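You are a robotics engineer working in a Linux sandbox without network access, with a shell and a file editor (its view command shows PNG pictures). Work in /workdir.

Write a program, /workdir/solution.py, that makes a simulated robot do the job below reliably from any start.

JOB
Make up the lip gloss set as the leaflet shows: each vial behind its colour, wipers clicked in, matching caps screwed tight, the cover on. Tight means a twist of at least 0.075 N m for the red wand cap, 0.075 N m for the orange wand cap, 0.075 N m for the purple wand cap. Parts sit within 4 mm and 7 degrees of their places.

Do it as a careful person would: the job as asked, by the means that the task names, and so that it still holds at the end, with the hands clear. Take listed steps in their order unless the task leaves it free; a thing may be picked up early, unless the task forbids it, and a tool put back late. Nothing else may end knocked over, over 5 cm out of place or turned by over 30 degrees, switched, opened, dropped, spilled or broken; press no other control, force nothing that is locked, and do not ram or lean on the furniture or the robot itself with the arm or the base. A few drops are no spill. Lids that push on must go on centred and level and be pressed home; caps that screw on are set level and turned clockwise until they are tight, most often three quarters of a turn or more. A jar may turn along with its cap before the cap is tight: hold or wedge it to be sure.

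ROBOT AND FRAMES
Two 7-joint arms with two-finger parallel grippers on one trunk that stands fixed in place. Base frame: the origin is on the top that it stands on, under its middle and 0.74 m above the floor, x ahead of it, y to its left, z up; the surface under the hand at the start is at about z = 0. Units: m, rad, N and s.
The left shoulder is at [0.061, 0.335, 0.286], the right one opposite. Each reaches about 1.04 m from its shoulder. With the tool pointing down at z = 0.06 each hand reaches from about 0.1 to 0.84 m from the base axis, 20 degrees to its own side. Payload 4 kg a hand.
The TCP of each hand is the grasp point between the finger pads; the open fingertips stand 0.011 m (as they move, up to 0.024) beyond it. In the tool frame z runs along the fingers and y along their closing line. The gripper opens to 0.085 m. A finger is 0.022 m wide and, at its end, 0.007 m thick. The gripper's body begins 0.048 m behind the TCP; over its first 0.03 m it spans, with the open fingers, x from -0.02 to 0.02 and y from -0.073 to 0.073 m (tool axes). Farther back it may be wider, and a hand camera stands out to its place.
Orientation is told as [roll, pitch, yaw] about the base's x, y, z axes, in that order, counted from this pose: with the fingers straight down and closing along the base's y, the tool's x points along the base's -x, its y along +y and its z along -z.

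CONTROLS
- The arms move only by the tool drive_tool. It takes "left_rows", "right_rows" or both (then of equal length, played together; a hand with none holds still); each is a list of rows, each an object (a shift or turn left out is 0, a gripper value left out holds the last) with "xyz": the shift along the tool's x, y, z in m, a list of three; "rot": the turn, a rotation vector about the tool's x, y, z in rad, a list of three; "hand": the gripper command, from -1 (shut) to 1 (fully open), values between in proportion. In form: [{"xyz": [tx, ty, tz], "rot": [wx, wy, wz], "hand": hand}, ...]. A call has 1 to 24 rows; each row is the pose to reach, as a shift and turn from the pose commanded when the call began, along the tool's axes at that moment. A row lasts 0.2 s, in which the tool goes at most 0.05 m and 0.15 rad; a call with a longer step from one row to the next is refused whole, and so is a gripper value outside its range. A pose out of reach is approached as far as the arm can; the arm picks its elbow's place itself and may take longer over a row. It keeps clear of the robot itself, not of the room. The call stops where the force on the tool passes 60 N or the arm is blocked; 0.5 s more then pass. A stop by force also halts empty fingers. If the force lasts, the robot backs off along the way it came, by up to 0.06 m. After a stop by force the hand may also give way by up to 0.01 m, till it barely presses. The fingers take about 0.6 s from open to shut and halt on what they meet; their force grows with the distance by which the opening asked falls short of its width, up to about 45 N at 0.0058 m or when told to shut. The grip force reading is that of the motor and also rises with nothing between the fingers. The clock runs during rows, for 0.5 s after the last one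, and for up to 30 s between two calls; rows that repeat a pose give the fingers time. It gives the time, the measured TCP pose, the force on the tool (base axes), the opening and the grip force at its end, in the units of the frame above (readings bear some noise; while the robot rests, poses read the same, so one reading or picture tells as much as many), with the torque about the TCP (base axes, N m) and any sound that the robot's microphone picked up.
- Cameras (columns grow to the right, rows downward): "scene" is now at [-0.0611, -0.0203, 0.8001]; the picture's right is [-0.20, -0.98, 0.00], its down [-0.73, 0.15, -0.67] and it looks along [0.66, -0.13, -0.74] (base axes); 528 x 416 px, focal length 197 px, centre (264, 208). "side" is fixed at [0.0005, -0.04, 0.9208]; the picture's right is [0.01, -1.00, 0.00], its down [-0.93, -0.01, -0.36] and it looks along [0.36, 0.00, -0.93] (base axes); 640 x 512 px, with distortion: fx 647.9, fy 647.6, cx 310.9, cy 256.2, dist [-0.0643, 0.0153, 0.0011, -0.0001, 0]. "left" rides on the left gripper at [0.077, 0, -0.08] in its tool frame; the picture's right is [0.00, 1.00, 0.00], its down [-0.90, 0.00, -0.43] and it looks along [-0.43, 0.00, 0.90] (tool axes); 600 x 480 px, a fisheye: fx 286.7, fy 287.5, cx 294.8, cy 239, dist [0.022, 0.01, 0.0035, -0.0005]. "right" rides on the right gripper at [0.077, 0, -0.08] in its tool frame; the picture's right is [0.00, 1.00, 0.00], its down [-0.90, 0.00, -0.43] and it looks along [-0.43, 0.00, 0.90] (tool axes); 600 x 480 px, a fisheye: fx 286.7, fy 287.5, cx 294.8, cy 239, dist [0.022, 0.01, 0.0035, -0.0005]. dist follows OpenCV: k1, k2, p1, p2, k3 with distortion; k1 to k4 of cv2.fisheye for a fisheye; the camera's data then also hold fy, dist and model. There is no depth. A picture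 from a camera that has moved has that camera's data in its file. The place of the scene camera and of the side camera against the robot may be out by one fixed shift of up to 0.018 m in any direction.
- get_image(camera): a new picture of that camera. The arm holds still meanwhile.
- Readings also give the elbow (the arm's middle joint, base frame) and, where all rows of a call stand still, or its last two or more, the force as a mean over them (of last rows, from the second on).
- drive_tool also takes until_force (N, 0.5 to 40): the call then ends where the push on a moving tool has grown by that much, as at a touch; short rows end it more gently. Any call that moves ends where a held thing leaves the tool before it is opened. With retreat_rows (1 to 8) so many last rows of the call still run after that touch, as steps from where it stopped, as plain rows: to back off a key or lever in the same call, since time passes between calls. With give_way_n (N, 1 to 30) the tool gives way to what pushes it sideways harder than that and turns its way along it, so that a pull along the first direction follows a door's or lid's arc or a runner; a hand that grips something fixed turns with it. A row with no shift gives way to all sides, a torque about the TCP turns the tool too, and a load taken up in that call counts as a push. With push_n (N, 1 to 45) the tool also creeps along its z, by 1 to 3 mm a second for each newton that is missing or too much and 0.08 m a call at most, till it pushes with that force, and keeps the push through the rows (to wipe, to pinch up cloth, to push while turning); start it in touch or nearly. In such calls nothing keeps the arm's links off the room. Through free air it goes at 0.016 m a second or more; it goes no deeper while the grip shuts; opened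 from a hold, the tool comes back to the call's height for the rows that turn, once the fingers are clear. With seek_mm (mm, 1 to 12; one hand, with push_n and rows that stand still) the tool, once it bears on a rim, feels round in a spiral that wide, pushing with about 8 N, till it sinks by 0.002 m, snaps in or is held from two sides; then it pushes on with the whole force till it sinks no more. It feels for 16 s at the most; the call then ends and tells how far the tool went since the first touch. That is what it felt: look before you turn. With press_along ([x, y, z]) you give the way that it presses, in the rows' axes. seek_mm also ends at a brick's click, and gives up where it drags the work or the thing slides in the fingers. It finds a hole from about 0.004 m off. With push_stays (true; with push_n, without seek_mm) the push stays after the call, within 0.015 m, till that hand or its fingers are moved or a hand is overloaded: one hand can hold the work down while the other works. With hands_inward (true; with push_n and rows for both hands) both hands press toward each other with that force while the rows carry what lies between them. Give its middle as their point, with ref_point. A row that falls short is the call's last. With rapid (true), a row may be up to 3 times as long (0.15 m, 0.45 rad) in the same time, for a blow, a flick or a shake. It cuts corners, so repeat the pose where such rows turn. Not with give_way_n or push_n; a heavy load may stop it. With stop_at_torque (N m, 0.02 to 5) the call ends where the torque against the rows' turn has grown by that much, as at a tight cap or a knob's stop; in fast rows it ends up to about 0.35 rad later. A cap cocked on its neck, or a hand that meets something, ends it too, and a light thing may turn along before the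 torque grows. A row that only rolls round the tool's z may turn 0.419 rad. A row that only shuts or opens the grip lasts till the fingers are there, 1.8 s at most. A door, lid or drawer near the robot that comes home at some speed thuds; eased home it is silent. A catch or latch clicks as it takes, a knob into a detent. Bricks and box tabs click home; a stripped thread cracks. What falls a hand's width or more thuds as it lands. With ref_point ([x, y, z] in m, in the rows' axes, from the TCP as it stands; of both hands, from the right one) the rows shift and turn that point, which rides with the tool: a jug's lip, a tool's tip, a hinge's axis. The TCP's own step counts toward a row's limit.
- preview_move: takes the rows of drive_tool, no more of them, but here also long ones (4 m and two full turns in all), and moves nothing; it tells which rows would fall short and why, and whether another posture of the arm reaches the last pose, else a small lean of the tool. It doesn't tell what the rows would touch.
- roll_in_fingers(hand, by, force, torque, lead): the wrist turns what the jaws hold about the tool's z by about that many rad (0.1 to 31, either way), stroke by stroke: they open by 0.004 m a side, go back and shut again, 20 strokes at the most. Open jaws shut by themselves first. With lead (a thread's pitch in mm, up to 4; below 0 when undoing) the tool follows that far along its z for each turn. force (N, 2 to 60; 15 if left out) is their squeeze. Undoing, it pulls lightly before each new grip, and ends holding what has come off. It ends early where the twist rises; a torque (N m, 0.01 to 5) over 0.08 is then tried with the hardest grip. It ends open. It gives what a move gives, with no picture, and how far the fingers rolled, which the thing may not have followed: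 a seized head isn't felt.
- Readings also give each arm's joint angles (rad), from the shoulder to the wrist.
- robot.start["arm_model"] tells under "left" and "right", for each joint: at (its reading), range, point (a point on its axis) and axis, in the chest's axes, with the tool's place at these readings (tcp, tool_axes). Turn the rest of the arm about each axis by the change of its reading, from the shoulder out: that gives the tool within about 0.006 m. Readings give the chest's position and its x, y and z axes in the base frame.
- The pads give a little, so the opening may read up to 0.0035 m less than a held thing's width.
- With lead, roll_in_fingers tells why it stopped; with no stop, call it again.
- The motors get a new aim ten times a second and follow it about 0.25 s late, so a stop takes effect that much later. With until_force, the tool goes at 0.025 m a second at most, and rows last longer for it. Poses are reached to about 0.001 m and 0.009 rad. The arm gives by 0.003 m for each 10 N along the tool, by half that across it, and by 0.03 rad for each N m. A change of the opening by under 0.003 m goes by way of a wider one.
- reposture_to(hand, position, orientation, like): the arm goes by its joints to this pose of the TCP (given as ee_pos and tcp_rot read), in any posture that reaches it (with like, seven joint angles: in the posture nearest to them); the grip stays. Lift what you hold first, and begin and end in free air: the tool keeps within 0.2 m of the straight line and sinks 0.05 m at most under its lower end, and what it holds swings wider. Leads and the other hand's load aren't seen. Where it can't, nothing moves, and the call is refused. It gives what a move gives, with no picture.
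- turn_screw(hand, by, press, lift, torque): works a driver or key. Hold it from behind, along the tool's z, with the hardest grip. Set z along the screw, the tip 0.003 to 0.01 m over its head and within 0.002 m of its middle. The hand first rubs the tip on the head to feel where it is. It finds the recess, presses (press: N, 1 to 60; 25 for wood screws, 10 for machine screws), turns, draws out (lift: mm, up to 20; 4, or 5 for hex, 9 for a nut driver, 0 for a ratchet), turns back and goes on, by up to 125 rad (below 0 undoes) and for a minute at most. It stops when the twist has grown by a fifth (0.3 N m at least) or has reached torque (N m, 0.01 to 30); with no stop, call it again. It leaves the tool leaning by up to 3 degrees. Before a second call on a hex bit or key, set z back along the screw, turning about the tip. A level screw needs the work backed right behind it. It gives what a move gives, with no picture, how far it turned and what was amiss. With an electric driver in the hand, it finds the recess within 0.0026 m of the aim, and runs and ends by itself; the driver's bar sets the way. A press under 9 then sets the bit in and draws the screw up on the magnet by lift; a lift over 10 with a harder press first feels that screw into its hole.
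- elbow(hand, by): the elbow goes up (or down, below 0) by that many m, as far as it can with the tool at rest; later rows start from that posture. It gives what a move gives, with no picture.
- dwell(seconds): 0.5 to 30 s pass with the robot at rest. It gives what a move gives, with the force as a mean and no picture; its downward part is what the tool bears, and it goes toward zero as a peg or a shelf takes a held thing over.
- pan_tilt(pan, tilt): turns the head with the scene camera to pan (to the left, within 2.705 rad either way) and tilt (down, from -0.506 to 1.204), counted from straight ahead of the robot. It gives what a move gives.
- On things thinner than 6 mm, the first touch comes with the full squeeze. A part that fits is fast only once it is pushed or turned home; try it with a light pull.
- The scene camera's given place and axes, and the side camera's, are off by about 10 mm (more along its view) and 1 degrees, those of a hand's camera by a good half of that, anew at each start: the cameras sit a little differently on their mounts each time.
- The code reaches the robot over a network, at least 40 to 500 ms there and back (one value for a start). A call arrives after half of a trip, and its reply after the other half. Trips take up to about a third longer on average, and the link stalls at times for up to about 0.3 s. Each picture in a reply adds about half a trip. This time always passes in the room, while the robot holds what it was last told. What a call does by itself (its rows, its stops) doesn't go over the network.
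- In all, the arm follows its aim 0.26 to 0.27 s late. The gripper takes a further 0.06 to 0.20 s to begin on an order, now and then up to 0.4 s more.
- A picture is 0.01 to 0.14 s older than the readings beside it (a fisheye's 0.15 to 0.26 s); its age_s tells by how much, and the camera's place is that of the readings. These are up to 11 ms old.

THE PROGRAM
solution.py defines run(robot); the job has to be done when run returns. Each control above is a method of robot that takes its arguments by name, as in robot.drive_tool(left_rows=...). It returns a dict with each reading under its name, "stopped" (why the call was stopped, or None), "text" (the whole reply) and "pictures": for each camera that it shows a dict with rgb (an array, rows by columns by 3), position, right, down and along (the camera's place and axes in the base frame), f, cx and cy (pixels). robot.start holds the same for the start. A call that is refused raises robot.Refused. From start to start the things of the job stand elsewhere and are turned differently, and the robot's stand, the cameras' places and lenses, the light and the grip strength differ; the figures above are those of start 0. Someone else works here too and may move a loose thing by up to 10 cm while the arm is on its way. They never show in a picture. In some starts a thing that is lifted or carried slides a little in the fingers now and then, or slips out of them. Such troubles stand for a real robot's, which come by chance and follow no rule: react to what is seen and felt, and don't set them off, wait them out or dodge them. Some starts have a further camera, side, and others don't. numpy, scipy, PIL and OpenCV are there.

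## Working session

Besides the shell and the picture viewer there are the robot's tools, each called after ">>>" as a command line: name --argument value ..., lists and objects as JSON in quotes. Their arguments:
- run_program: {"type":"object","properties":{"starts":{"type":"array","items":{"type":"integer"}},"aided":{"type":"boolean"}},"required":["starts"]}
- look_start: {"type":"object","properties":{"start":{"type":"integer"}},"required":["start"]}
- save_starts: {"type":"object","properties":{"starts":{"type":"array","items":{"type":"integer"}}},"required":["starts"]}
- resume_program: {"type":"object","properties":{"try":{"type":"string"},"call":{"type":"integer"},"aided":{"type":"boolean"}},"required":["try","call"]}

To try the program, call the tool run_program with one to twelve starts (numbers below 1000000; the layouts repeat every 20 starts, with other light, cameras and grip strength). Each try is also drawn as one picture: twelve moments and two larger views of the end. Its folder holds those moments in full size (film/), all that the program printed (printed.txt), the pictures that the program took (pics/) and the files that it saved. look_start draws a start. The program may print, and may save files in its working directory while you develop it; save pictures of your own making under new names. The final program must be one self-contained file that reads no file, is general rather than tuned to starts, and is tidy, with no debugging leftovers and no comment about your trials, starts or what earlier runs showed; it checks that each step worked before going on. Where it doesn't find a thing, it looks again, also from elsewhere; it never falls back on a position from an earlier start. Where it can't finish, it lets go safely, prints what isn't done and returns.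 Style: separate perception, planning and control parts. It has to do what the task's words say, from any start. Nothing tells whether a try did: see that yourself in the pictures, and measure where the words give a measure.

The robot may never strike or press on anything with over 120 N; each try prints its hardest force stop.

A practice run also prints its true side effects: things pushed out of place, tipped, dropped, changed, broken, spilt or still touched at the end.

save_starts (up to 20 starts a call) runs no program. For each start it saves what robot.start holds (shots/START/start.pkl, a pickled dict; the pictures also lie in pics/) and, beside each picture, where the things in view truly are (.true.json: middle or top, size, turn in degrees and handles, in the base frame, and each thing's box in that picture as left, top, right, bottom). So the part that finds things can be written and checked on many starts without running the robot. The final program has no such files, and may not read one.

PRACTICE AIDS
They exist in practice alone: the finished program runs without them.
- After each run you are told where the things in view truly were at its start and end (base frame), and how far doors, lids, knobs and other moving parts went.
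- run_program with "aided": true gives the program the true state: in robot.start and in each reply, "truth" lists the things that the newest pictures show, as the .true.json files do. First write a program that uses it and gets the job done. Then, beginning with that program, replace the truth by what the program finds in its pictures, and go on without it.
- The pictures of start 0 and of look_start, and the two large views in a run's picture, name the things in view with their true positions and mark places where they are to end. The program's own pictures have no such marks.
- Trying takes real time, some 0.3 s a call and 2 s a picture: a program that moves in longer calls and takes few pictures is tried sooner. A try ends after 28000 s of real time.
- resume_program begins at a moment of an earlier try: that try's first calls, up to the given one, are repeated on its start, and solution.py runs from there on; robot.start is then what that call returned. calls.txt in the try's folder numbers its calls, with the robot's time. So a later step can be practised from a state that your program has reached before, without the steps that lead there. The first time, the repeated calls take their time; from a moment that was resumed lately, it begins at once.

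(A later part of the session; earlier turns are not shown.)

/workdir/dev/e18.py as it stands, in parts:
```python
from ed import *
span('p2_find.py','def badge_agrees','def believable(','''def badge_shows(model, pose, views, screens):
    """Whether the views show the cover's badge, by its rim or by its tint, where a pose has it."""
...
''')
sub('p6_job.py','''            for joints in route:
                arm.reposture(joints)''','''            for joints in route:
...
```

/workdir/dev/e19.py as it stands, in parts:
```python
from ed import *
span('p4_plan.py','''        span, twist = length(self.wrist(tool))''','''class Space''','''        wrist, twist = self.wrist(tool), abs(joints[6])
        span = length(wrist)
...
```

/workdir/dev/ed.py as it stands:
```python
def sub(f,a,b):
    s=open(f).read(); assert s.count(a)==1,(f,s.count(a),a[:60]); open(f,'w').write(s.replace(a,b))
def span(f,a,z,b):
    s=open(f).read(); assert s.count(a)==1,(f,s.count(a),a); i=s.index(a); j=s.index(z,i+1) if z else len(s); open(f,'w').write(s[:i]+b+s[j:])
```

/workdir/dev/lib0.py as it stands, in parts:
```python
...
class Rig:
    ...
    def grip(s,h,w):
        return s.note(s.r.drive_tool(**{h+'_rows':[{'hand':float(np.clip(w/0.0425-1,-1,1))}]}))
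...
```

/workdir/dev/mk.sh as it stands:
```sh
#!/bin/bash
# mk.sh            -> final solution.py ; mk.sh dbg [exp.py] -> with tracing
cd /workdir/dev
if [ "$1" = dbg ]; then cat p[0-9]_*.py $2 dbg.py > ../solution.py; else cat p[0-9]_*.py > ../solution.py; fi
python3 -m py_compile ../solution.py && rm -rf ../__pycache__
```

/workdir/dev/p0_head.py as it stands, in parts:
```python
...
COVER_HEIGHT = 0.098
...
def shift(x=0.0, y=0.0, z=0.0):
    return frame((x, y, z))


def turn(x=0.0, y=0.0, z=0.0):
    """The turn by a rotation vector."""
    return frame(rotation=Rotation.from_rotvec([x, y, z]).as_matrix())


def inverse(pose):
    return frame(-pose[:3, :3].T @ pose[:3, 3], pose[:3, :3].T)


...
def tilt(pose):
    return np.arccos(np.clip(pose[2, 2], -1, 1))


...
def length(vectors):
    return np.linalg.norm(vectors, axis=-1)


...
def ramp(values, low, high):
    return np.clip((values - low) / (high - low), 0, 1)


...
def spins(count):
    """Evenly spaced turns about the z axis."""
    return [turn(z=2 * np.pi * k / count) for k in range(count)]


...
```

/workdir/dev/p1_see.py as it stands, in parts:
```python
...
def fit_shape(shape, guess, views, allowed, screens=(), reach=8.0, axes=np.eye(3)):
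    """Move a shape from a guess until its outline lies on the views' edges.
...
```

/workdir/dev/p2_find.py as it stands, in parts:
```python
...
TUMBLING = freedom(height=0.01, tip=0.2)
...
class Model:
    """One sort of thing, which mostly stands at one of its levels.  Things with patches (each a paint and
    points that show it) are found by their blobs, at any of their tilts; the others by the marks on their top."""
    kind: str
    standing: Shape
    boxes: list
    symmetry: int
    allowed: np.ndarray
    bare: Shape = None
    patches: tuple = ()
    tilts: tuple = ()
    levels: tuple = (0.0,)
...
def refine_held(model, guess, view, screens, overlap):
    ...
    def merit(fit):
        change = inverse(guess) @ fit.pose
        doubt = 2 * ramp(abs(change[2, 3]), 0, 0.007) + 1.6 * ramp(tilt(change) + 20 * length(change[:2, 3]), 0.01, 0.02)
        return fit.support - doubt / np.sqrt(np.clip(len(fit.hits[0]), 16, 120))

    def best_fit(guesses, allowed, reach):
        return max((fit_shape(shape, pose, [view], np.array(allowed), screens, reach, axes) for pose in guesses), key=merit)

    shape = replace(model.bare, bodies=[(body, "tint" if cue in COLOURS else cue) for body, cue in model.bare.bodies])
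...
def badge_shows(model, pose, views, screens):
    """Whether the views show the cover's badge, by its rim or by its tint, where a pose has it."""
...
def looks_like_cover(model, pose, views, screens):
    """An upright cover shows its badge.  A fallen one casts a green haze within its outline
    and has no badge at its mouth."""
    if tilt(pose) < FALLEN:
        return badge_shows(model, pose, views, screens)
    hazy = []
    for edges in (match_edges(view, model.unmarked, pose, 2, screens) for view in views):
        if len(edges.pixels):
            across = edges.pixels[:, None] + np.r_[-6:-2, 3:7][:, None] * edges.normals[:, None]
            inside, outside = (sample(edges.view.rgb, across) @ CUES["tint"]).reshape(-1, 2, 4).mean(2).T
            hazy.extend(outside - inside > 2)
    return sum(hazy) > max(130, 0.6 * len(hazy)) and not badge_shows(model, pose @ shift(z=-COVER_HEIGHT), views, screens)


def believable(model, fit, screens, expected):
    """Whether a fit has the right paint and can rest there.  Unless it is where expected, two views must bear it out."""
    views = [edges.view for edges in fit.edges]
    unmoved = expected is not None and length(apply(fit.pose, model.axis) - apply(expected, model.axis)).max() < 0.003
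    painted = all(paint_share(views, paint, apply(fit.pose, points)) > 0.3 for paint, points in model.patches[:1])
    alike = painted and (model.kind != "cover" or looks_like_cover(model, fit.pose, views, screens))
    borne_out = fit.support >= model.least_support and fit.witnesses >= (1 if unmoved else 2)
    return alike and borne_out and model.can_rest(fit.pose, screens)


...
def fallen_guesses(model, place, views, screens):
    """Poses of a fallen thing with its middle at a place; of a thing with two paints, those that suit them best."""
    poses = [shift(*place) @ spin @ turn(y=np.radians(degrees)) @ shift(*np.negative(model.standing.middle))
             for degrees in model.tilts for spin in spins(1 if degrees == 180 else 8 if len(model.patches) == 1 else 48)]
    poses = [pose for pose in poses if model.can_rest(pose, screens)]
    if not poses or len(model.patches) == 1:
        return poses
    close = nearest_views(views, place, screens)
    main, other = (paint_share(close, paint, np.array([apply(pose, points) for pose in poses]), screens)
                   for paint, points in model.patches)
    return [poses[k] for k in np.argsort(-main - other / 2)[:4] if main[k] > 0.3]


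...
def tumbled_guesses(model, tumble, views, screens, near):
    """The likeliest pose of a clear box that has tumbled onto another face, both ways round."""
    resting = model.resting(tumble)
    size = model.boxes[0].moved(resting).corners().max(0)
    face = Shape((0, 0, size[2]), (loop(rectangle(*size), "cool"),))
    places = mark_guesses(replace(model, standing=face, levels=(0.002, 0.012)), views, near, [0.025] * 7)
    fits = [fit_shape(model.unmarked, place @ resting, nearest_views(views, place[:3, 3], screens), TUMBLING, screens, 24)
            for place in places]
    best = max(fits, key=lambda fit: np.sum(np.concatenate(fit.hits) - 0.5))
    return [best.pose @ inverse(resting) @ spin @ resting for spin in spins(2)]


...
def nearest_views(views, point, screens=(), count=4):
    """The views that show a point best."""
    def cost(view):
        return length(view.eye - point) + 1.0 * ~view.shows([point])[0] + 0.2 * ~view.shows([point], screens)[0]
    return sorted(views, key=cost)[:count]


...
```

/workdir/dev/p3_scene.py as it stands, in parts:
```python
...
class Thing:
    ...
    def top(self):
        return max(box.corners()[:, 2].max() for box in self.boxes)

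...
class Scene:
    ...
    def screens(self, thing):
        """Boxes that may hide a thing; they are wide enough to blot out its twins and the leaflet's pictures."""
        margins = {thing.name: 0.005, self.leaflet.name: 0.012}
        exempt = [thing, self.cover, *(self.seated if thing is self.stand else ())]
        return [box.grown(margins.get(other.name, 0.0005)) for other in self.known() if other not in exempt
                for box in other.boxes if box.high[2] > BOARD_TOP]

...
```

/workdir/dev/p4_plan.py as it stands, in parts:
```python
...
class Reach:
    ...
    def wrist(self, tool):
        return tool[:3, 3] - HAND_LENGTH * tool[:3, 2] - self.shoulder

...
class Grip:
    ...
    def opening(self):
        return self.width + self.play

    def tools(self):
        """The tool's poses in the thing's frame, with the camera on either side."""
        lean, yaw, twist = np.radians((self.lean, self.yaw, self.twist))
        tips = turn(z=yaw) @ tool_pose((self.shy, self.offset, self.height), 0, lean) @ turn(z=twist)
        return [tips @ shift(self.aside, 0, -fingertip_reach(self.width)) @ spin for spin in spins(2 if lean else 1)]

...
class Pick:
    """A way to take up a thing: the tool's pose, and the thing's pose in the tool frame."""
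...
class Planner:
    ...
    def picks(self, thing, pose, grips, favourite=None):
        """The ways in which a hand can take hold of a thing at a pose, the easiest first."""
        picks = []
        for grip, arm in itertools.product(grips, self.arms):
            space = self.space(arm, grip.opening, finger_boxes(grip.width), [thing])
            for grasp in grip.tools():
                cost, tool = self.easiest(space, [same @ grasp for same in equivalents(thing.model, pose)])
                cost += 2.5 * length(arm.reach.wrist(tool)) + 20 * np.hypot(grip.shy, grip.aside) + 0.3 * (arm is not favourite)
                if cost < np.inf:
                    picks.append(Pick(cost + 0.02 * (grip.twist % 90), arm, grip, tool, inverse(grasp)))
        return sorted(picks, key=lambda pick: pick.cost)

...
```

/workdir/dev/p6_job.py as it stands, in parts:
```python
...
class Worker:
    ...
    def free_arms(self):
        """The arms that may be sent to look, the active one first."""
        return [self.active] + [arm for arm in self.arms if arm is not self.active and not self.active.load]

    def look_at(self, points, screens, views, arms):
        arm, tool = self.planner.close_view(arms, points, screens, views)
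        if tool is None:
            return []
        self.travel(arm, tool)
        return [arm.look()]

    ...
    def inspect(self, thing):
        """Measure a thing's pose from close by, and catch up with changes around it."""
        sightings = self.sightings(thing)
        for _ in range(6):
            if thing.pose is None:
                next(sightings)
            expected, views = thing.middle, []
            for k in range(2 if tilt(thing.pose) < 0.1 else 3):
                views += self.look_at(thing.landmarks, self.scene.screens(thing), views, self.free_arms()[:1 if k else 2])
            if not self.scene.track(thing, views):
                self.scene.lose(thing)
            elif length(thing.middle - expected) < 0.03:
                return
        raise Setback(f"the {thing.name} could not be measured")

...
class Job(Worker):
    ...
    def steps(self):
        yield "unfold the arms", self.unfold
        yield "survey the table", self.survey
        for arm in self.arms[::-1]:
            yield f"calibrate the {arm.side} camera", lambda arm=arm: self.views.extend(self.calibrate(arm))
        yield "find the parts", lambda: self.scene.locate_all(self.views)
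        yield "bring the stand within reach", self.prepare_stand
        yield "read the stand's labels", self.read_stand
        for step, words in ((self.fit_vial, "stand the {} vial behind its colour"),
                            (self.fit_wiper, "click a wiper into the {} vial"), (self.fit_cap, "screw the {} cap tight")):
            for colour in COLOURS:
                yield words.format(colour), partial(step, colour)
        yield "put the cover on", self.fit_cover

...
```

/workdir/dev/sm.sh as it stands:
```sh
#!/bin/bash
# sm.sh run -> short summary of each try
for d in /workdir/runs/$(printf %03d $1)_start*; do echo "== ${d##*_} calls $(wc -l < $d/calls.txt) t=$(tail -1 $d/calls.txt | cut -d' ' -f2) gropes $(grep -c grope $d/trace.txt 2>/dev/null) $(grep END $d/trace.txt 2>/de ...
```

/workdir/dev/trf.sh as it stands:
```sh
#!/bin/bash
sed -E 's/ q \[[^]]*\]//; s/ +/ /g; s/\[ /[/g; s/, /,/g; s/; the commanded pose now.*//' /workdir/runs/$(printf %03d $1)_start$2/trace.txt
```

```bash
cd /workdir/dev; cat > e20.py <<'E'
from ed import *
f='p2_find.py'
sub(f,'''    points that show it) are found by their blobs, at any of their tilts; the others by the marks on their top."""''',
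'''    points that show it) are found by their blobs, at any of their tilts; the others by the marks on their top.
    A box may also have tumbled onto other faces, which are listed from the easiest to right to the hardest."""''')
sub(f,'''        doubt = 2 * ramp(abs(change[2, 3]), 0, 0.007) + 1.6 * ramp(tilt(change) + 20 * length(change[:2, 3]), 0.01, 0.02)
''','''        slide, swivel = abs(change[2, 3]), tilt(change) + 20 * length(change[:2, 3])
        doubt = 2 * ramp(slide, 0, 0.007) + 1.6 * ramp(swivel, 0.01, 0.02)
''')
sub(f,'''        return max((fit_shape(shape, pose, [view], np.array(allowed), screens, reach, axes) for pose in guesses), key=merit)
''','''        fits = [fit_shape(shape, pose, [view], np.array(allowed), screens, reach, axes) for pose in guesses]
        return max(fits, key=merit)
''')
sub(f,'''    return sum(hazy) > max(130, 0.6 * len(hazy)) and not badge_shows(model, pose @ shift(z=-COVER_HEIGHT), views, screens)
''','''    mouth = pose @ shift(z=-COVER_HEIGHT)
    return sum(hazy) > max(130, 0.6 * len(hazy)) and not badge_shows(model, mouth, views, screens)
''')
sub(f,'''    """Whether a fit has the right paint and can rest there.  Unless it is where expected, two views must bear it out."""''',
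'''    """Whether a fit has the right paint and can rest there.
    Unless it is where expected, two views must bear it out."""''')
sub(f,'''    poses = [shift(*place) @ spin @ turn(y=np.radians(degrees)) @ shift(*np.negative(model.standing.middle))
             for degrees in model.tilts for spin in spins(1 if degrees == 180 else 8 if len(model.patches) == 1 else 48)]
''','''    headings = 8 if len(model.patches) == 1 else 48
    poses = [shift(*place) @ spin @ turn(y=np.radians(degrees)) @ shift(*np.negative(model.standing.middle))
             for degrees in model.tilts for spin in spins(1 if degrees == 180 else headings)]
''')
sub(f,'''    fits = [fit_shape(model.unmarked, place @ resting, nearest_views(views, place[:3, 3], screens), TUMBLING, screens, 24)
            for place in places]
''','''    fits = [fit_shape(model.unmarked, place @ resting, nearest_views(views, place[:3, 3], screens), TUMBLING,
                      screens, 24) for place in places]
''')
f='p4_plan.py'
sub(f,'''                cost += 2.5 * length(arm.reach.wrist(tool)) + 20 * np.hypot(grip.shy, grip.aside) + 0.3 * (arm is not favourite)
                if cost < np.inf:
                    picks.append(Pick(cost + 0.02 * (grip.twist % 90), arm, grip, tool, inverse(grasp)))
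''','''                cost += grip.insecurity + 2.5 * length(arm.reach.wrist(tool)) + 0.3 * (arm is not favourite)
                if cost < np.inf:
                    picks.append(Pick(cost, arm, grip, tool, inverse(grasp)))
''')
sub(f,'''        return self.width + self.play

''','''        return self.width + self.play

    @property
    def insecurity(self):
        return 20 * np.hypot(self.shy, self.aside) + 0.02 * (self.twist % 90)

''')
f='p6_job.py'
sub(f,'''                views += self.look_at(thing.landmarks, self.scene.screens(thing), views, self.free_arms()[:1 if k else 2])
''','''                arms = [self.active] if k else self.free_arms()
                views += self.look_at(thing.landmarks, self.scene.screens(thing), views, arms)
''')
sub(f,'''                            (self.fit_wiper, "click a wiper into the {} vial"), (self.fit_cap, "screw the {} cap tight")):
''','''                            (self.fit_wiper, "click a wiper into the {} vial"),
                            (self.fit_cap, "screw the {} cap tight")):
''')
E
python3 e20.py; ./mk.sh; awk 'length>120{print FILENAME":"FNR": "length": "$0}' p[0-9]_*.py; ./sm.sh 23 12; for s in 12 16 2; do echo "--- $s"; ./trf.sh 23 $s | grep -E "SETBACK|XDROP|DROP|TRUE" | cut -c1-220 | head -20; done
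```

```text
== start0 calls 535 t=1619.2 gropes 0 END real 2184 cpu 480 mem 404
      1 -- round
      1 Trying again: the cover slipped out of the fingers
      1 Trying again: the cover is nowhere to be seen
      1 Trying again: the cover is no longer where it was
      1 -- round
      1 Trying again: the cover slipped out of the fingers
      1 -- round
      1 Trying again: the cover slipped out of the fingers
      1 The set is made up.
== start11 calls 487 t=1233.7 gropes 2 END real 1646 cpu 186 mem 355
      1 -- round
      1 Trying again: the cover slipped out of the fingers
      1 -- round
      1 Trying again: the cover slipped out of the fingers
      1 -- round
      1 Trying again: the cover slipped out of the fingers
      1 The set is made up.
== start12 calls 271 t=1006.3 gropes 0 END real 1484 cpu 372 mem 378
      1 -- round
      2 Trying again: the cover slipped out of the fingers
      1 Trying again: the cover is nowhere to be seen
      1 Stopped, as the left arm was stopped: out of reach.  Still to do: put the cover on; back; arm; put the cover on; back; arm; put the cover on.
== start13 calls 430 t=1204.2 gropes 0 END real 1552 cpu 182 mem 354
      1 -- round
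      1 Trying again: the cover slipped out of the fingers
      1 -- round
      1 Trying again: the cover slipped out of the fingers
      1 -- round
      1 Trying again: the cover slipped out of the fingers
      1 The set is made up.
== start16 calls 551 t=2206.5 gropes 0 END real 2884 cpu 945 mem 420
      1 -- round
      1 Trying again: the cover slipped out of the fingers
      1 -- round
      1 Trying again: the cover slipped out of the fingers
      2 Trying again: the cover is nowhere to be seen
      1 Stopped, as the cover is nowhere to be seen.  Still to do: put the cover on; back; arm; put the cover on.
== start2 calls 666 t=2305.6 gropes 2 END real 2804 cpu 736 mem 416
      1 -- round
      1 Trying again: the cover slipped out of the fingers
      1 Trying again: the right arm was stopped: stopped (right hand): the held thing left the tool; the commanded pose is now the measured one
      1 -- round
      1 Trying again: the cover slipped out of the fingers
      1 -- round
      1 Trying again: the cover slipped out of the fingers
      1 Trying again: the cover is nowhere to be seen
      1 Trying again: no hand can take hold of the cover
      1 Stopped, as no hand can take hold of the cover.  Still to do: put the cover on.
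== start8 calls 278 t=710.9 gropes 0 END real 891 cpu 108 mem 337
      1                 ~~~~~~~~~~~~~^^^^^^^^^^^^^^^^^^^^^^^^^^^^^^^^^^
      1   File "solution.py", line 2176, in relocate
      1     plan = self.planner.staging(thing, places, self.active)
      1   File "solution.py", line 1553, in staging
      1     picks = self.picks(thing, thing.pose, all_grips(thing.model), favourite)
      1   File "solution.py", line 1521, in picks
      1     cost, tool = self.easiest(space, [same @ grasp for same in equivalents(thing.model, pose)])
      1                                                                ~~~~~~~~~~~^^^^^^^^^^^^^^^^^^^
      1   File "solution.py", line 1437, in equivalents
      1     return [pose @ spin for spin in spins(model.symmetry)]
      1             ~~~~~^~~~~~
      1 ValueError: matmul: Input operand 0 does not have enough dimensions (has 0, gufunc core with signature (n?,k),(k,m?)->(n?,m?) requires 1)
== start9 calls 557 t=1794.4 gropes 1 END real 2349 cpu 606 mem 397
      1 Trying again: the red vial slipped out of the fingers
      1 -- round
      1 Trying again: the cover slipped out of the fingers
      1 -- round
      1 Trying again: the cover slipped out of the fingers
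      1 Trying again: the cover is nowhere to be seen
      1 -- round
      1 Trying again: the cover slipped out of the fingers
      1 The set is made up.
--- 12
 SETBACK the cover slipped out of the fingers
 DROPPED cover [334.4 -173.5 140.8] [15. 0.4 -86.1]
 SETBACK the cover slipped out of the fingers
 SETBACK the cover is nowhere to be seen
 SETBACK the left arm was stopped: out of reach
--- 16
 DROPPED cover [285.6 -56. 143.9] [-14.9 0.1 -124. ]
 SETBACK the cover slipped out of the fingers
 DROPPED cover [294.5 -86.2 143.5] [8.9 0.1 69.5]
 SETBACK the cover slipped out of the fingers
 SETBACK the cover is nowhere to be seen
 SETBACK the cover is nowhere to be seen
 SETBACK the cover is nowhere to be seen
--- 2
 DROPPED cover [387.9 -255.3 138.8] [10. 0.4 -82.7]
 SETBACK the cover slipped out of the fingers
 SETBACK the right arm was stopped: stopped (right hand): the held thing left the tool; the commanded pose is now the measured one
 DROPPED cover [311.3 104.7 143. ] [-13.2 -0. 82.7]
 SETBACK the cover slipped out of the fingers
 DROPPED cover [361.9 -238.3 143.1] [13.8 0. 96.4]
 SETBACK the cover slipped out of the fingers
 SETBACK the cover is nowhere to be seen
 SETBACK no hand can take hold of the cover
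 SETBACK no hand can take hold of the cover
```

```bash
cd /workdir/dev; cat xcover.py; ./trf.sh 23 12 | grep -n -B8 -A6 "out of reach" | cut -c1-260 | head -40
```

```text
# ---- experiment: quick test of the cover's recovery; the cover is let fall several times ----
_DROP={'left':0,'rng':None}
def _maybe(self):
    return self.load and self.load.thing.model.kind=='cover' and _DROP['left'] and 'hover' in [f.name for f in _tb.extract_stack()]
def _fall(self):
    load=self.load; self.load=None; self.set_opening(self.opening+_DROP['rng'].uniform(.004,.012)); self.link.call('dwell',seconds=1.); self.set_opening(.03); self.load=load
    note('  DROPPED',load.thing.name,ps(self.pose@load.pose)); _DROP['left']=0
_rep=Arm.reposture
def _rep2(self,joints,tool=None):
    if _maybe(self):
        rng=_DROP['rng']; since=self.pose; load=self.load
        if rng.random()<.6: _rep(self,self.joints+(joints-self.joints)*rng.uniform(.05,.95))
        self.drive([self.aim@turn(x=rng.choice([-1,1])*rng.uniform(.1,.145))]*2); self.drive([self.aim@turn(x=np.sign(rotation_vector(inverse(since)@self.aim)[0])*rng.uniform(.0,.145))]*2)
        _fall(self); self.check_load(since)
    _rep(self,joints,tool)
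Arm.reposture=_rep2
_steps=Job.steps
def _steps2(self):
    _DROP['rng']=np.random.default_rng(int(self.link.robot.start['pictures']['left']['rgb'].sum()))
    for words,step in _steps(self):
        if 'wiper' in words or 'cap' in words:
            continue
        if 'cover' not in words:
            yield words,step; continue
        def arm_it(): _DROP['left']=1; _DROP.setdefault('home',self.scene.cover.pose); print('-- round'); self.planner.spurned.clear()
        def back(): self.relocate(self.scene.cover,[_DROP['home']])
        for k in range(3):
            yield 'arm',arm_it
            yield words,step
            if k<2: yield 'back',back
Job.steps=_steps2
SEARCH_SPOTS=SEARCH_SPOTS[(SEARCH_SPOTS[:,1]<.3)&(SEARCH_SPOTS[:,1]>-.45)&(SEARCH_SPOTS[:,0]<.55)]
ATTEMPTS=4
_pk0=Worker.take
def _take(self,thing,pick): note('  TAKE',thing.name,pick.arm.side,pick.grip.lean,pick.grip.offset,'%.1f'%pick.cost); return _pk0(self,thing,pick)
Worker.take=_take
332- TAKE cover left 122 -0.064 5.4
333-#262 t=975 fit_cover>fetch>relocate>take>move>swing>reposture R [309.7 -420. 169.9] [-0.002,-0.004,2.004] F [0.2,0.0,-0.4] T [-0.01,-0.03,-0.02] w 29.5 0.1 | 
334-#263 t=982 fit_cover>fetch>relocate>take>move>swing>reposture L [450.4 142.7 187.9] [0.021,-0.31,0.955] F [0.1,-0.1,0.5] T [0.01,-0.03,0.04] w 0.1 29.6 | 
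335-#264 t=985 fit_cover>fetch>relocate>take>move>swing>reposture L [329.5 -290.7 152.4] [0.007,-0.565,0.089] F [0.3,0.0,0.4] T [-0.01,0.0,0.0] w 0.1 29.6 | 
336-#265 t=986 fit_cover>fetch>relocate>take>set_opening L [330. -290.4 152.8] [0.005,-0.563,0.089] F [-0.5,-1.0,0.1] T [0.02,-0.02,0.02] w 17.1 0.2 | 
337-#266 t=991 fit_cover>fetch>relocate>take>descend>glide>fly {'until_force': 4} L [330.8 -290.6 83.6] [0.005,-0.566,0.082] F [0.7,0.1,-0.2] T [-0.03,-0.02,-0.02] w 17.1 0.0 | 
338-#267 fit_cover>fetch>relocate>take>look PIC 87
339- CONF cover True sup 0.90/200 [366. -351.4 20.2] [-89.3 0.1 -85. ] ERR [-0.2 -0.1 -0.2] yaw -85.0 tilt 90
340:#268 t=993 fit_cover>fetch>relocate>take>descend>glide>fly {'until_force': 4} L [329.4 -289.7 73.1] [0.005,-0.566,0.08] F [-1.1,0.0,0.1] T [-0.01,0.01,-0.01] w 17.1 0.1 | left hand out of reach,approached as far as the arm can: row 4 (row 4: the arm would 
341: SETBACK the left arm was stopped: out of reach
342-#269 t=996 withdraw>move>glide>fly L [330.4 -289.8 153.9] [0.005,-0.564,0.082] F [0.5,-0.8,-0.5] T [0.01,0.01,0.01] w 17.1 0.1 | 
343-#270 t=999 withdraw>move>swing>reposture L [452. 141.6 186.5] [0.014,-0.291,0.965] F [0.3,-0.4,0.1] T [-0.02,-0.02,-0.01] w 17.1 0.2 | 
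344-#271 t=1006 withdraw>move>swing>reposture L [309.6 420.1 169.8] [-0.002,0.0,-2.0] F [-0.1,0.1,0.3] T [0.0,0.0,0.0] w 17.1 0.0 | 
345-END real 1484 cpu 372 mem 378
```

```bash
cd /workdir/dev; cp p[0-9]_*.py bak23/; ./mk.sh dbg
```

```text
(no output)
```

>>> run_program --starts '[40,41,42,43,45,46,47,48]'

```text
start 40: the program ran to its end; ended at 1081 s after 423 calls; force stops 0; side effects: none; picture: runs/024_start40/film.png
truly, at the start (base frame, m): gloss stand middle [0.431, 0.026, 0.015], turned 143.0 degrees; red gloss vial middle [0.429, 0.255, 0.044], turned -86.0 degrees; orange gloss vial middle [0.433, 0.2, 0.044], turned -86.0 degrees; purple gloss vial middle [0.425, 0.31, 0.044], turned -86.0 degrees; clear cover middle [0.409, -0.249, 0.058], turned -116.0 degrees; white wiper middle [0.344, 0.305, 0.017], turned 153.0 degrees; red wand cap middle [0.3, -0.257, 0.055], turned -116.0 degrees; white wiper middle [0.348, 0.245, 0.017], turned -131.0 degrees; orange wand cap middle [0.338, -0.135, 0.054], turned -26.0 degrees; white wiper middle [0.356, 0.205, 0.017], turned -143.0 degrees; purple wand cap middle [0.324, -0.208, 0.055], turned -116.0 degrees; gloss set leaflet middle [0.618, 0.02, 0.133], turned -90.0 degrees; vial board middle [0.394, 0.252, 0.009], turned -86.0 degrees; wand board middle [0.364, -0.227, 0.032], turned -116.0 degrees
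truly, at the end (base frame, m): gloss stand middle [0.431, 0.026, 0.015], turned 142.0 degrees; red gloss vial middle [0.464, 0.0, 0.048], turned -38.0 degrees; orange gloss vial middle [0.431, 0.026, 0.048], turned -129.0 degrees; purple gloss vial middle [0.398, 0.052, 0.048], turned -129.0 degrees; clear cover middle [0.432, 0.026, 0.061], turned 143.0 degrees; white wiper middle [0.398, 0.052, 0.078], turned 132.0 degrees; red wand cap middle [0.464, 0.0, 0.063], turned -176.0 degrees; white wiper middle [0.464, 0.0, 0.078], turned -128.0 degrees; orange wand cap middle [0.431, 0.026, 0.063], turned -88.0 degrees; white wiper middle [0.431, 0.026, 0.078], turned -110.0 degrees; purple wand cap middle [0.398, 0.052, 0.063], turned -177.0 degrees; vial board middle [0.394, 0.252, 0.009], turned -86.0 degrees; wand board middle [0.364, -0.227, 0.032], turned -116.0 degrees
Trying again: the wiper is no longer where it was
The set is made up.

start 41: the program ran to its end; ended at 1160 s after 437 calls; force stops 0; side effects: none; picture: runs/024_start41/film.png
truly, at the start (base frame, m): gloss stand middle [0.34, 0.09, 0.015], turned 168.0 degrees; red gloss vial middle [0.349, 0.367, 0.044], turned -101.0 degrees; orange gloss vial middle [0.356, 0.318, 0.044], turned -74.0 degrees; purple gloss vial middle [0.36, 0.421, 0.044], turned -101.0 degrees; clear cover middle [0.363, -0.109, 0.058], turned -86.0 degrees; white wiper middle [0.288, 0.435, 0.017], turned -101.0 degrees; red wand cap middle [0.272, -0.171, 0.055], turned -86.0 degrees; white wiper middle [0.293, 0.39, 0.017], turned 151.0 degrees; orange wand cap middle [0.264, -0.061, 0.055], turned -86.0 degrees; white wiper middle [0.265, 0.337, 0.017], turned -111.0 degrees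; purple wand cap middle [0.268, -0.116, 0.055], turned -86.0 degrees; wand board middle [0.313, -0.113, 0.032], turned -86.0 degrees; gloss set leaflet middle [0.539, 0.09, 0.133], turned -90.0 degrees; vial board middle [0.315, 0.373, 0.009], turned -101.0 degrees
truly, at the end (base frame, m): gloss stand middle [0.34, 0.089, 0.015], turned 168.0 degrees; red gloss vial middle [0.381, 0.081, 0.048], turned 77.0 degrees; orange gloss vial middle [0.34, 0.089, 0.048], turned -103.0 degrees; purple gloss vial middle [0.299, 0.098, 0.048], turned -104.0 degrees; clear cover middle [0.341, 0.089, 0.061], turned 169.0 degrees; white wiper middle [0.299, 0.098, 0.078], turned -166.0 degrees; red wand cap middle [0.381, 0.081, 0.063], turned -117.0 degrees; white wiper middle [0.34, 0.089, 0.078], turned 127.0 degrees; orange wand cap middle [0.34, 0.089, 0.063], turned -148.0 degrees; white wiper middle [0.381, 0.081, 0.078], turned -115.0 degrees; purple wand cap middle [0.299, 0.098, 0.063], turned -147.0 degrees; vial board middle [0.314, 0.373, 0.009], turned -101.0 degrees; wand board middle [0.313, -0.113, 0.032], turned -86.0 degrees; gloss set leaflet middle [0.539, 0.09, 0.133], turned -90.0 degrees
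The set is made up.

start 42: the program ran to its end; ended at 1302 s after 473 calls; force stops 0; side effects: none; picture: runs/024_start42/film.png
truly, at the start (base frame, m): gloss stand middle [0.209, 0.256, 0.015], turned -68.0 degrees; red gloss vial middle [0.42, 0.232, 0.044], turned -88.0 degrees; orange gloss vial middle [0.421, 0.177, 0.044], turned -88.0 degrees; purple gloss vial middle [0.418, 0.287, 0.044], turned -88.0 degrees; clear cover middle [0.372, -0.257, 0.058], turned -82.0 degrees; white wiper middle [0.345, 0.285, 0.017], turned -88.0 degrees; red wand cap middle [0.285, -0.324, 0.055], turned -82.0 degrees; white wiper middle [0.347, 0.23, 0.017], turned -88.0 degrees; orange wand cap middle [0.288, -0.199, 0.054], turned 179.0 degrees; white wiper middle [0.348, 0.175, 0.017], turned -88.0 degrees; purple wand cap middle [0.301, -0.281, 0.054], turned 22.0 degrees; gloss set leaflet middle [0.611, 0.037, 0.133], turned -93.0 degrees; wand board middle [0.323, -0.264, 0.032], turned -82.0 degrees; vial board middle [0.385, 0.231, 0.009], turned -88.0 degrees; pearl knob middle [0.56, -0.137, 0.678], turned -90.0 degrees; post board middle [0.615, -0.042, 0.671], turned -90.0 degrees
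truly, at the end (base frame, m): gloss stand middle [0.239, 0.158, 0.015], turned -99.0 degrees; red gloss vial middle [0.245, 0.199, 0.048], turned -10.0 degrees; orange gloss vial middle [0.239, 0.158, 0.048], turned -100.0 degrees; purple gloss vial middle [0.232, 0.116, 0.048], turned 169.0 degrees; clear cover middle [0.239, 0.157, 0.061], turned -99.0 degrees; white wiper middle [0.239, 0.158, 0.078], turned -176.0 degrees; red wand cap middle [0.245, 0.199, 0.063], turned -175.0 degrees; white wiper middle [0.232, 0.116, 0.078], turned 180.0 degrees; orange wand cap middle [0.239, 0.158, 0.063], turned -152.0 degrees; white wiper middle [0.245, 0.199, 0.078], turned 177.0 degrees; purple wand cap middle [0.232, 0.116, 0.063], turned 78.0 degrees; wand board middle [0.323, -0.264, 0.032], turned -82.0 degrees; vial board middle [0.384, 0.232, 0.009], turned -88.0 degrees
The set is made up.

start 43: the program ran to its end; ended at 1201 s after 466 calls; force stops 0; side effects: none; picture: runs/024_start43/film.png
truly, at the start (base frame, m): gloss stand middle [0.166, 0.36, 0.015], turned -73.0 degrees; red gloss vial middle [0.368, 0.425, 0.044], turned -83.0 degrees; orange gloss vial middle [0.375, 0.37, 0.044], turned -83.0 degrees; purple gloss vial middle [0.362, 0.479, 0.044], turned -83.0 degrees; clear cover middle [0.363, -0.069, 0.058], turned 55.0 degrees; white wiper middle [0.289, 0.47, 0.017], turned -83.0 degrees; red wand cap middle [0.277, -0.152, 0.055], turned -72.0 degrees; white wiper middle [0.318, 0.398, 0.017], turned -169.0 degrees; orange wand cap middle [0.26, -0.035, 0.054], turned 24.0 degrees; white wiper middle [0.317, 0.353, 0.017], turned -141.0 degrees; purple wand cap middle [0.26, -0.1, 0.055], turned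 -72.0 degrees; vial board middle [0.334, 0.42, 0.009], turned -83.0 degrees; gloss set leaflet middle [0.556, 0.168, 0.133], turned -93.0 degrees; wand board middle [0.302, -0.086, 0.032], turned -72.0 degrees
truly, at the end (base frame, m): gloss stand middle [0.281, 0.2, 0.015], turned -74.0 degrees; red gloss vial middle [0.27, 0.24, 0.048], turned -166.0 degrees; orange gloss vial middle [0.282, 0.2, 0.048], turned -166.0 degrees; purple gloss vial middle [0.293, 0.159, 0.048], turned -166.0 degrees; clear cover middle [0.281, 0.2, 0.061], turned 106.0 degrees; red wand cap middle [0.27, 0.24, 0.063], turned -15.0 degrees; white wiper middle [0.27, 0.24, 0.078], turned 132.0 degrees; orange wand cap middle [0.282, 0.2, 0.063], turned 51.0 degrees; white wiper middle [0.282, 0.2, 0.078], turned -174.0 degrees; purple wand cap middle [0.293, 0.159, 0.063], turned -14.0 degrees; vial board middle [0.333, 0.42, 0.009], turned -83.0 degrees; gloss set leaflet middle [0.556, 0.168, 0.133], turned -93.0 degrees; wand board middle [0.302, -0.086, 0.032], turned -72.0 degrees
The set is made up.

start 45: the program ran to its end; ended at 1226 s after 459 calls; force stops 0; side effects: none; picture: runs/024_start45/film.png
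truly, at the start (base frame, m): gloss stand middle [0.296, 0.172, 0.015], turned 150.0 degrees; red gloss vial middle [0.381, 0.376, 0.044], turned -75.0 degrees; orange gloss vial middle [0.394, 0.323, 0.044], turned -75.0 degrees; purple gloss vial middle [0.367, 0.43, 0.044], turned -75.0 degrees; clear cover middle [0.449, -0.144, 0.058], turned -100.0 degrees; white wiper middle [0.283, 0.401, 0.017], turned 32.0 degrees; red wand cap middle [0.346, -0.182, 0.055], turned -100.0 degrees; white wiper middle [0.31, 0.358, 0.017], turned -75.0 degrees; orange wand cap middle [0.364, -0.074, 0.055], turned -100.0 degrees; white wiper middle [0.324, 0.305, 0.017], turned -75.0 degrees; purple wand cap middle [0.355, -0.128, 0.055], turned -100.0 degrees; wand board middle [0.399, -0.135, 0.032], turned -100.0 degrees; gloss set leaflet middle [0.618, 0.12, 0.133], turned -90.0 degrees; vial board middle [0.347, 0.368, 0.009], turned -75.0 degrees
truly, at the end (base frame, m): gloss stand middle [0.296, 0.172, 0.015], turned 150.0 degrees; red gloss vial middle [0.332, 0.151, 0.048], turned -30.0 degrees; orange gloss vial middle [0.296, 0.172, 0.048], turned -121.0 degrees; purple gloss vial middle [0.26, 0.194, 0.048], turned -122.0 degrees; clear cover middle [0.296, 0.173, 0.061], turned -30.0 degrees; white wiper middle [0.26, 0.194, 0.078], turned -1.0 degrees; red wand cap middle [0.332, 0.151, 0.063], turned -12.0 degrees; white wiper middle [0.296, 0.172, 0.078], turned -8.0 degrees; orange wand cap middle [0.296, 0.172, 0.063], turned -11.0 degrees; white wiper middle [0.332, 0.151, 0.078], turned -141.0 degrees; purple wand cap middle [0.26, 0.194, 0.063], turned -12.0 degrees; vial board middle [0.347, 0.368, 0.009], turned -76.0 degrees; wand board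 middle [0.399, -0.135, 0.032], turned -100.0 degrees; gloss set leaflet middle [0.618, 0.12, 0.133], turned -90.0 degrees
Trying again: the wiper slipped out of the fingers
The set is made up.

start 46: the program ran to its end; ended at 1054 s after 401 calls; force stops 0; side effects: none; picture: runs/024_start46/film.png
truly, at the start (base frame, m): gloss stand middle [0.188, -0.051, 0.015], turned 35.0 degrees; red gloss vial middle [0.299, 0.208, 0.044], turned -107.0 degrees; orange gloss vial middle [0.282, 0.155, 0.044], turned -107.0 degrees; purple gloss vial middle [0.315, 0.261, 0.044], turned -107.0 degrees; clear cover middle [0.357, -0.316, 0.058], turned -161.0 degrees; white wiper middle [0.257, 0.285, 0.017], turned 58.0 degrees; red wand cap middle [0.252, -0.353, 0.055], turned -90.0 degrees; white wiper middle [0.229, 0.229, 0.017], turned -107.0 degrees; orange wand cap middle [0.252, -0.243, 0.055], turned -90.0 degrees; white wiper middle [0.203, 0.161, 0.017], turned 68.0 degrees; purple wand cap middle [0.252, -0.298, 0.055], turned -90.0 degrees; gloss set leaflet middle [0.501, -0.023, 0.133], turned -91.0 degrees; wand board middle [0.297, -0.298, 0.032], turned -90.0 degrees; vial board middle [0.265, 0.218, 0.009], turned -107.0 degrees
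truly, at the end (base frame, m): gloss stand middle [0.188, -0.051, 0.015], turned 34.0 degrees; red gloss vial middle [0.154, -0.074, 0.048], turned -57.0 degrees; orange gloss vial middle [0.188, -0.051, 0.048], turned 122.0 degrees; purple gloss vial middle [0.223, -0.027, 0.048], turned 122.0 degrees; clear cover middle [0.188, -0.051, 0.061], turned -146.0 degrees; white wiper middle [0.223, -0.027, 0.078], turned -57.0 degrees; red wand cap middle [0.154, -0.074, 0.063], turned -32.0 degrees; white wiper middle [0.188, -0.051, 0.078], turned -146.0 degrees; orange wand cap middle [0.188, -0.051, 0.063], turned -63.0 degrees; white wiper middle [0.154, -0.074, 0.078], turned 69.0 degrees; purple wand cap middle [0.223, -0.027, 0.063], turned -62.0 degrees; wand board middle [0.297, -0.298, 0.032], turned -90.0 degrees; vial board middle [0.265, 0.218, 0.009], turned -107.0 degrees; gloss set leaflet middle [0.501, -0.023, 0.133], turned -91.0 degrees
The set is made up.

start 47: the program ran to its end; ended at 1043 s after 423 calls; force stops 0; side effects: none; picture: runs/024_start47/film.png
truly, at the start (base frame, m): gloss stand middle [0.257, 0.11, 0.015], turned 0.0 degrees; red gloss vial middle [0.368, 0.344, 0.044], turned -105.0 degrees; orange gloss vial middle [0.339, 0.31, 0.044], turned 89.0 degrees; purple gloss vial middle [0.369, 0.402, 0.044], turned 177.0 degrees; clear cover middle [0.383, -0.181, 0.058], turned -107.0 degrees; white wiper middle [0.316, 0.408, 0.017], turned 101.0 degrees; red wand cap middle [0.276, -0.205, 0.055], turned -107.0 degrees; white wiper middle [0.297, 0.363, 0.017], turned -105.0 degrees; orange wand cap middle [0.309, -0.1, 0.055], turned -107.0 degrees; white wiper middle [0.284, 0.326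, 0.017], turned 119.0 degrees; purple wand cap middle [0.314, -0.144, 0.054], turned -58.0 degrees; wand board middle [0.335, -0.166, 0.032], turned -107.0 degrees; gloss set leaflet middle [0.568, 0.12, 0.133], turned -90.0 degrees; vial board middle [0.334, 0.353, 0.009], turned -105.0 degrees
truly, at the end (base frame, m): gloss stand middle [0.257, 0.11, 0.015], turned -4.0 degrees; red gloss vial middle [0.215, 0.112, 0.048], turned 87.0 degrees; orange gloss vial middle [0.257, 0.11, 0.048], turned 86.0 degrees; purple gloss vial middle [0.299, 0.107, 0.048], turned 174.0 degrees; clear cover middle [0.257, 0.11, 0.061], turned 176.0 degrees; white wiper middle [0.299, 0.107, 0.078], turned 121.0 degrees; red wand cap middle [0.215, 0.112, 0.063], turned -111.0 degrees; white wiper middle [0.257, 0.11, 0.078], turned -143.0 degrees; orange wand cap middle [0.257, 0.11, 0.063], turned -140.0 degrees; white wiper middle [0.215, 0.112, 0.078], turned 59.0 degrees; purple wand cap middle [0.299, 0.107, 0.063], turned -31.0 degrees; vial board middle [0.334, 0.353, 0.009], turned -105.0 degrees; wand board middle [0.335, -0.166, 0.032], turned -107.0 degrees; gloss set leaflet middle [0.568, 0.12, 0.133], turned -90.0 degrees
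The set is made up.

start 48: the program ran to its end; ended at 1269 s after 470 calls; force stops 0; side effects: none; picture: runs/024_start48/film.png
truly, at the start (base frame, m): gloss stand middle [0.216, 0.068, 0.015], turned 147.0 degrees; red gloss vial middle [0.323, 0.265, 0.044], turned -86.0 degrees; orange gloss vial middle [0.327, 0.21, 0.044], turned -86.0 degrees; purple gloss vial middle [0.319, 0.32, 0.044], turned -86.0 degrees; clear cover middle [0.352, -0.199, 0.058], turned 93.0 degrees; white wiper middle [0.262, 0.319, 0.017], turned 42.0 degrees; red wand cap middle [0.269, -0.303, 0.055], turned -72.0 degrees; white wiper middle [0.25, 0.26, 0.017], turned -86.0 degrees; orange wand cap middle [0.235, -0.198, 0.055], turned -72.0 degrees; white wiper middle [0.254, 0.224, 0.017], turned -72.0 degrees; purple wand cap middle [0.252, -0.251, 0.055], turned -72.0 degrees; gloss set leaflet middle [0.56, -0.01, 0.133], turned -90.0 degrees; wand board middle [0.295, -0.237, 0.032], turned -72.0 degrees; vial board middle [0.288, 0.263, 0.009], turned -86.0 degrees
truly, at the end (base frame, m): gloss stand middle [0.214, 0.07, 0.015], turned 146.0 degrees; red gloss vial middle [0.249, 0.046, 0.048], turned -35.0 degrees; orange gloss vial middle [0.214, 0.07, 0.048], turned -126.0 degrees; purple gloss vial middle [0.18, 0.094, 0.048], turned 53.0 degrees; clear cover middle [0.215, 0.07, 0.061], turned 146.0 degrees; white wiper middle [0.18, 0.094, 0.078], turned -25.0 degrees; red wand cap middle [0.249, 0.046, 0.063], turned 45.0 degrees; white wiper middle [0.214, 0.07, 0.078], turned -128.0 degrees; orange wand cap middle [0.214, 0.07, 0.063], turned -136.0 degrees; white wiper middle [0.249, 0.046, 0.078], turned -38.0 degrees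; purple wand cap middle [0.18, 0.094, 0.063], turned -135.0 degrees; vial board middle [0.288, 0.263, 0.009], turned -86.0 degrees; wand board middle [0.294, -0.237, 0.032], turned -72.0 degrees
Trying again: the purple vial slipped out of the fingers
Trying again: the purple vial slipped out of the fingers
The set is made up.
```

```bash
cd /workdir/dev; ./sm.sh 24; for s in 40 41 42 43 45 46 47 48; do echo -n "$s snaps $(./trf.sh 24 $s | grep -c snap) crack $(./trf.sh 24 $s | grep -ci crack) thud $(./trf.sh 24 $s | grep -ci thud) twists: "; ./trf.sh 24 $s | grep -E ">twist" | sed -E 's/.* T \[[^,]*,[^,]*,([^]]*)\].*/\1/' | awk '{a+=$1; if(NR%6==0){printf "%.3f ", a/6; a=0}}'; echo; done
```

```text
== start40 calls 423 t=1081.0 gropes 0 END real 1185 cpu 99 mem 337
      1 Trying again: the wiper is no longer where it was
      1 The set is made up.
== start41 calls 437 t=1159.6 gropes 0 END real 1169 cpu 88 mem 339
      1 The set is made up.
== start42 calls 473 t=1302.1 gropes 1 END real 1240 cpu 94 mem 342
      1 The set is made up.
== start43 calls 466 t=1200.9 gropes 0 END real 1254 cpu 96 mem 341
      1 The set is made up.
== start45 calls 459 t=1225.9 gropes 0 END real 1252 cpu 88 mem 333
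      1 Trying again: the wiper slipped out of the fingers
      1 The set is made up.
== start46 calls 401 t=1054.3 gropes 0 END real 1100 cpu 88 mem 333
      1 The set is made up.
== start47 calls 423 t=1043.2 gropes 0 END real 1093 cpu 95 mem 390
      1 The set is made up.
== start48 calls 470 t=1268.6 gropes 1 END real 1313 cpu 110 mem 396
      2 Trying again: the purple vial slipped out of the fingers
      1 The set is made up.
40 snaps 3 crack 0 thud 0 twists: 0.008 0.202 0.188 0.147 
41 snaps 3 crack 0 thud 0 twists: 0.197 0.152 0.033 0.103 0.148 
42 snaps 3 crack 0 thud 0 twists: 0.038 0.197 0.088 0.187 0.162 
43 snaps 3 crack 0 thud 0 twists: 0.112 0.198 0.133 
45 snaps 3 crack 0 thud 0 twists: 0.168 0.140 0.103 0.112 
46 snaps 3 crack 0 thud 0 twists: 0.163 0.113 0.230 
47 snaps 3 crack 0 thud 0 twists: 0.187 0.235 0.220 
48 snaps 3 crack 0 thud 1 twists: 0.242 0.137 0.132 
```

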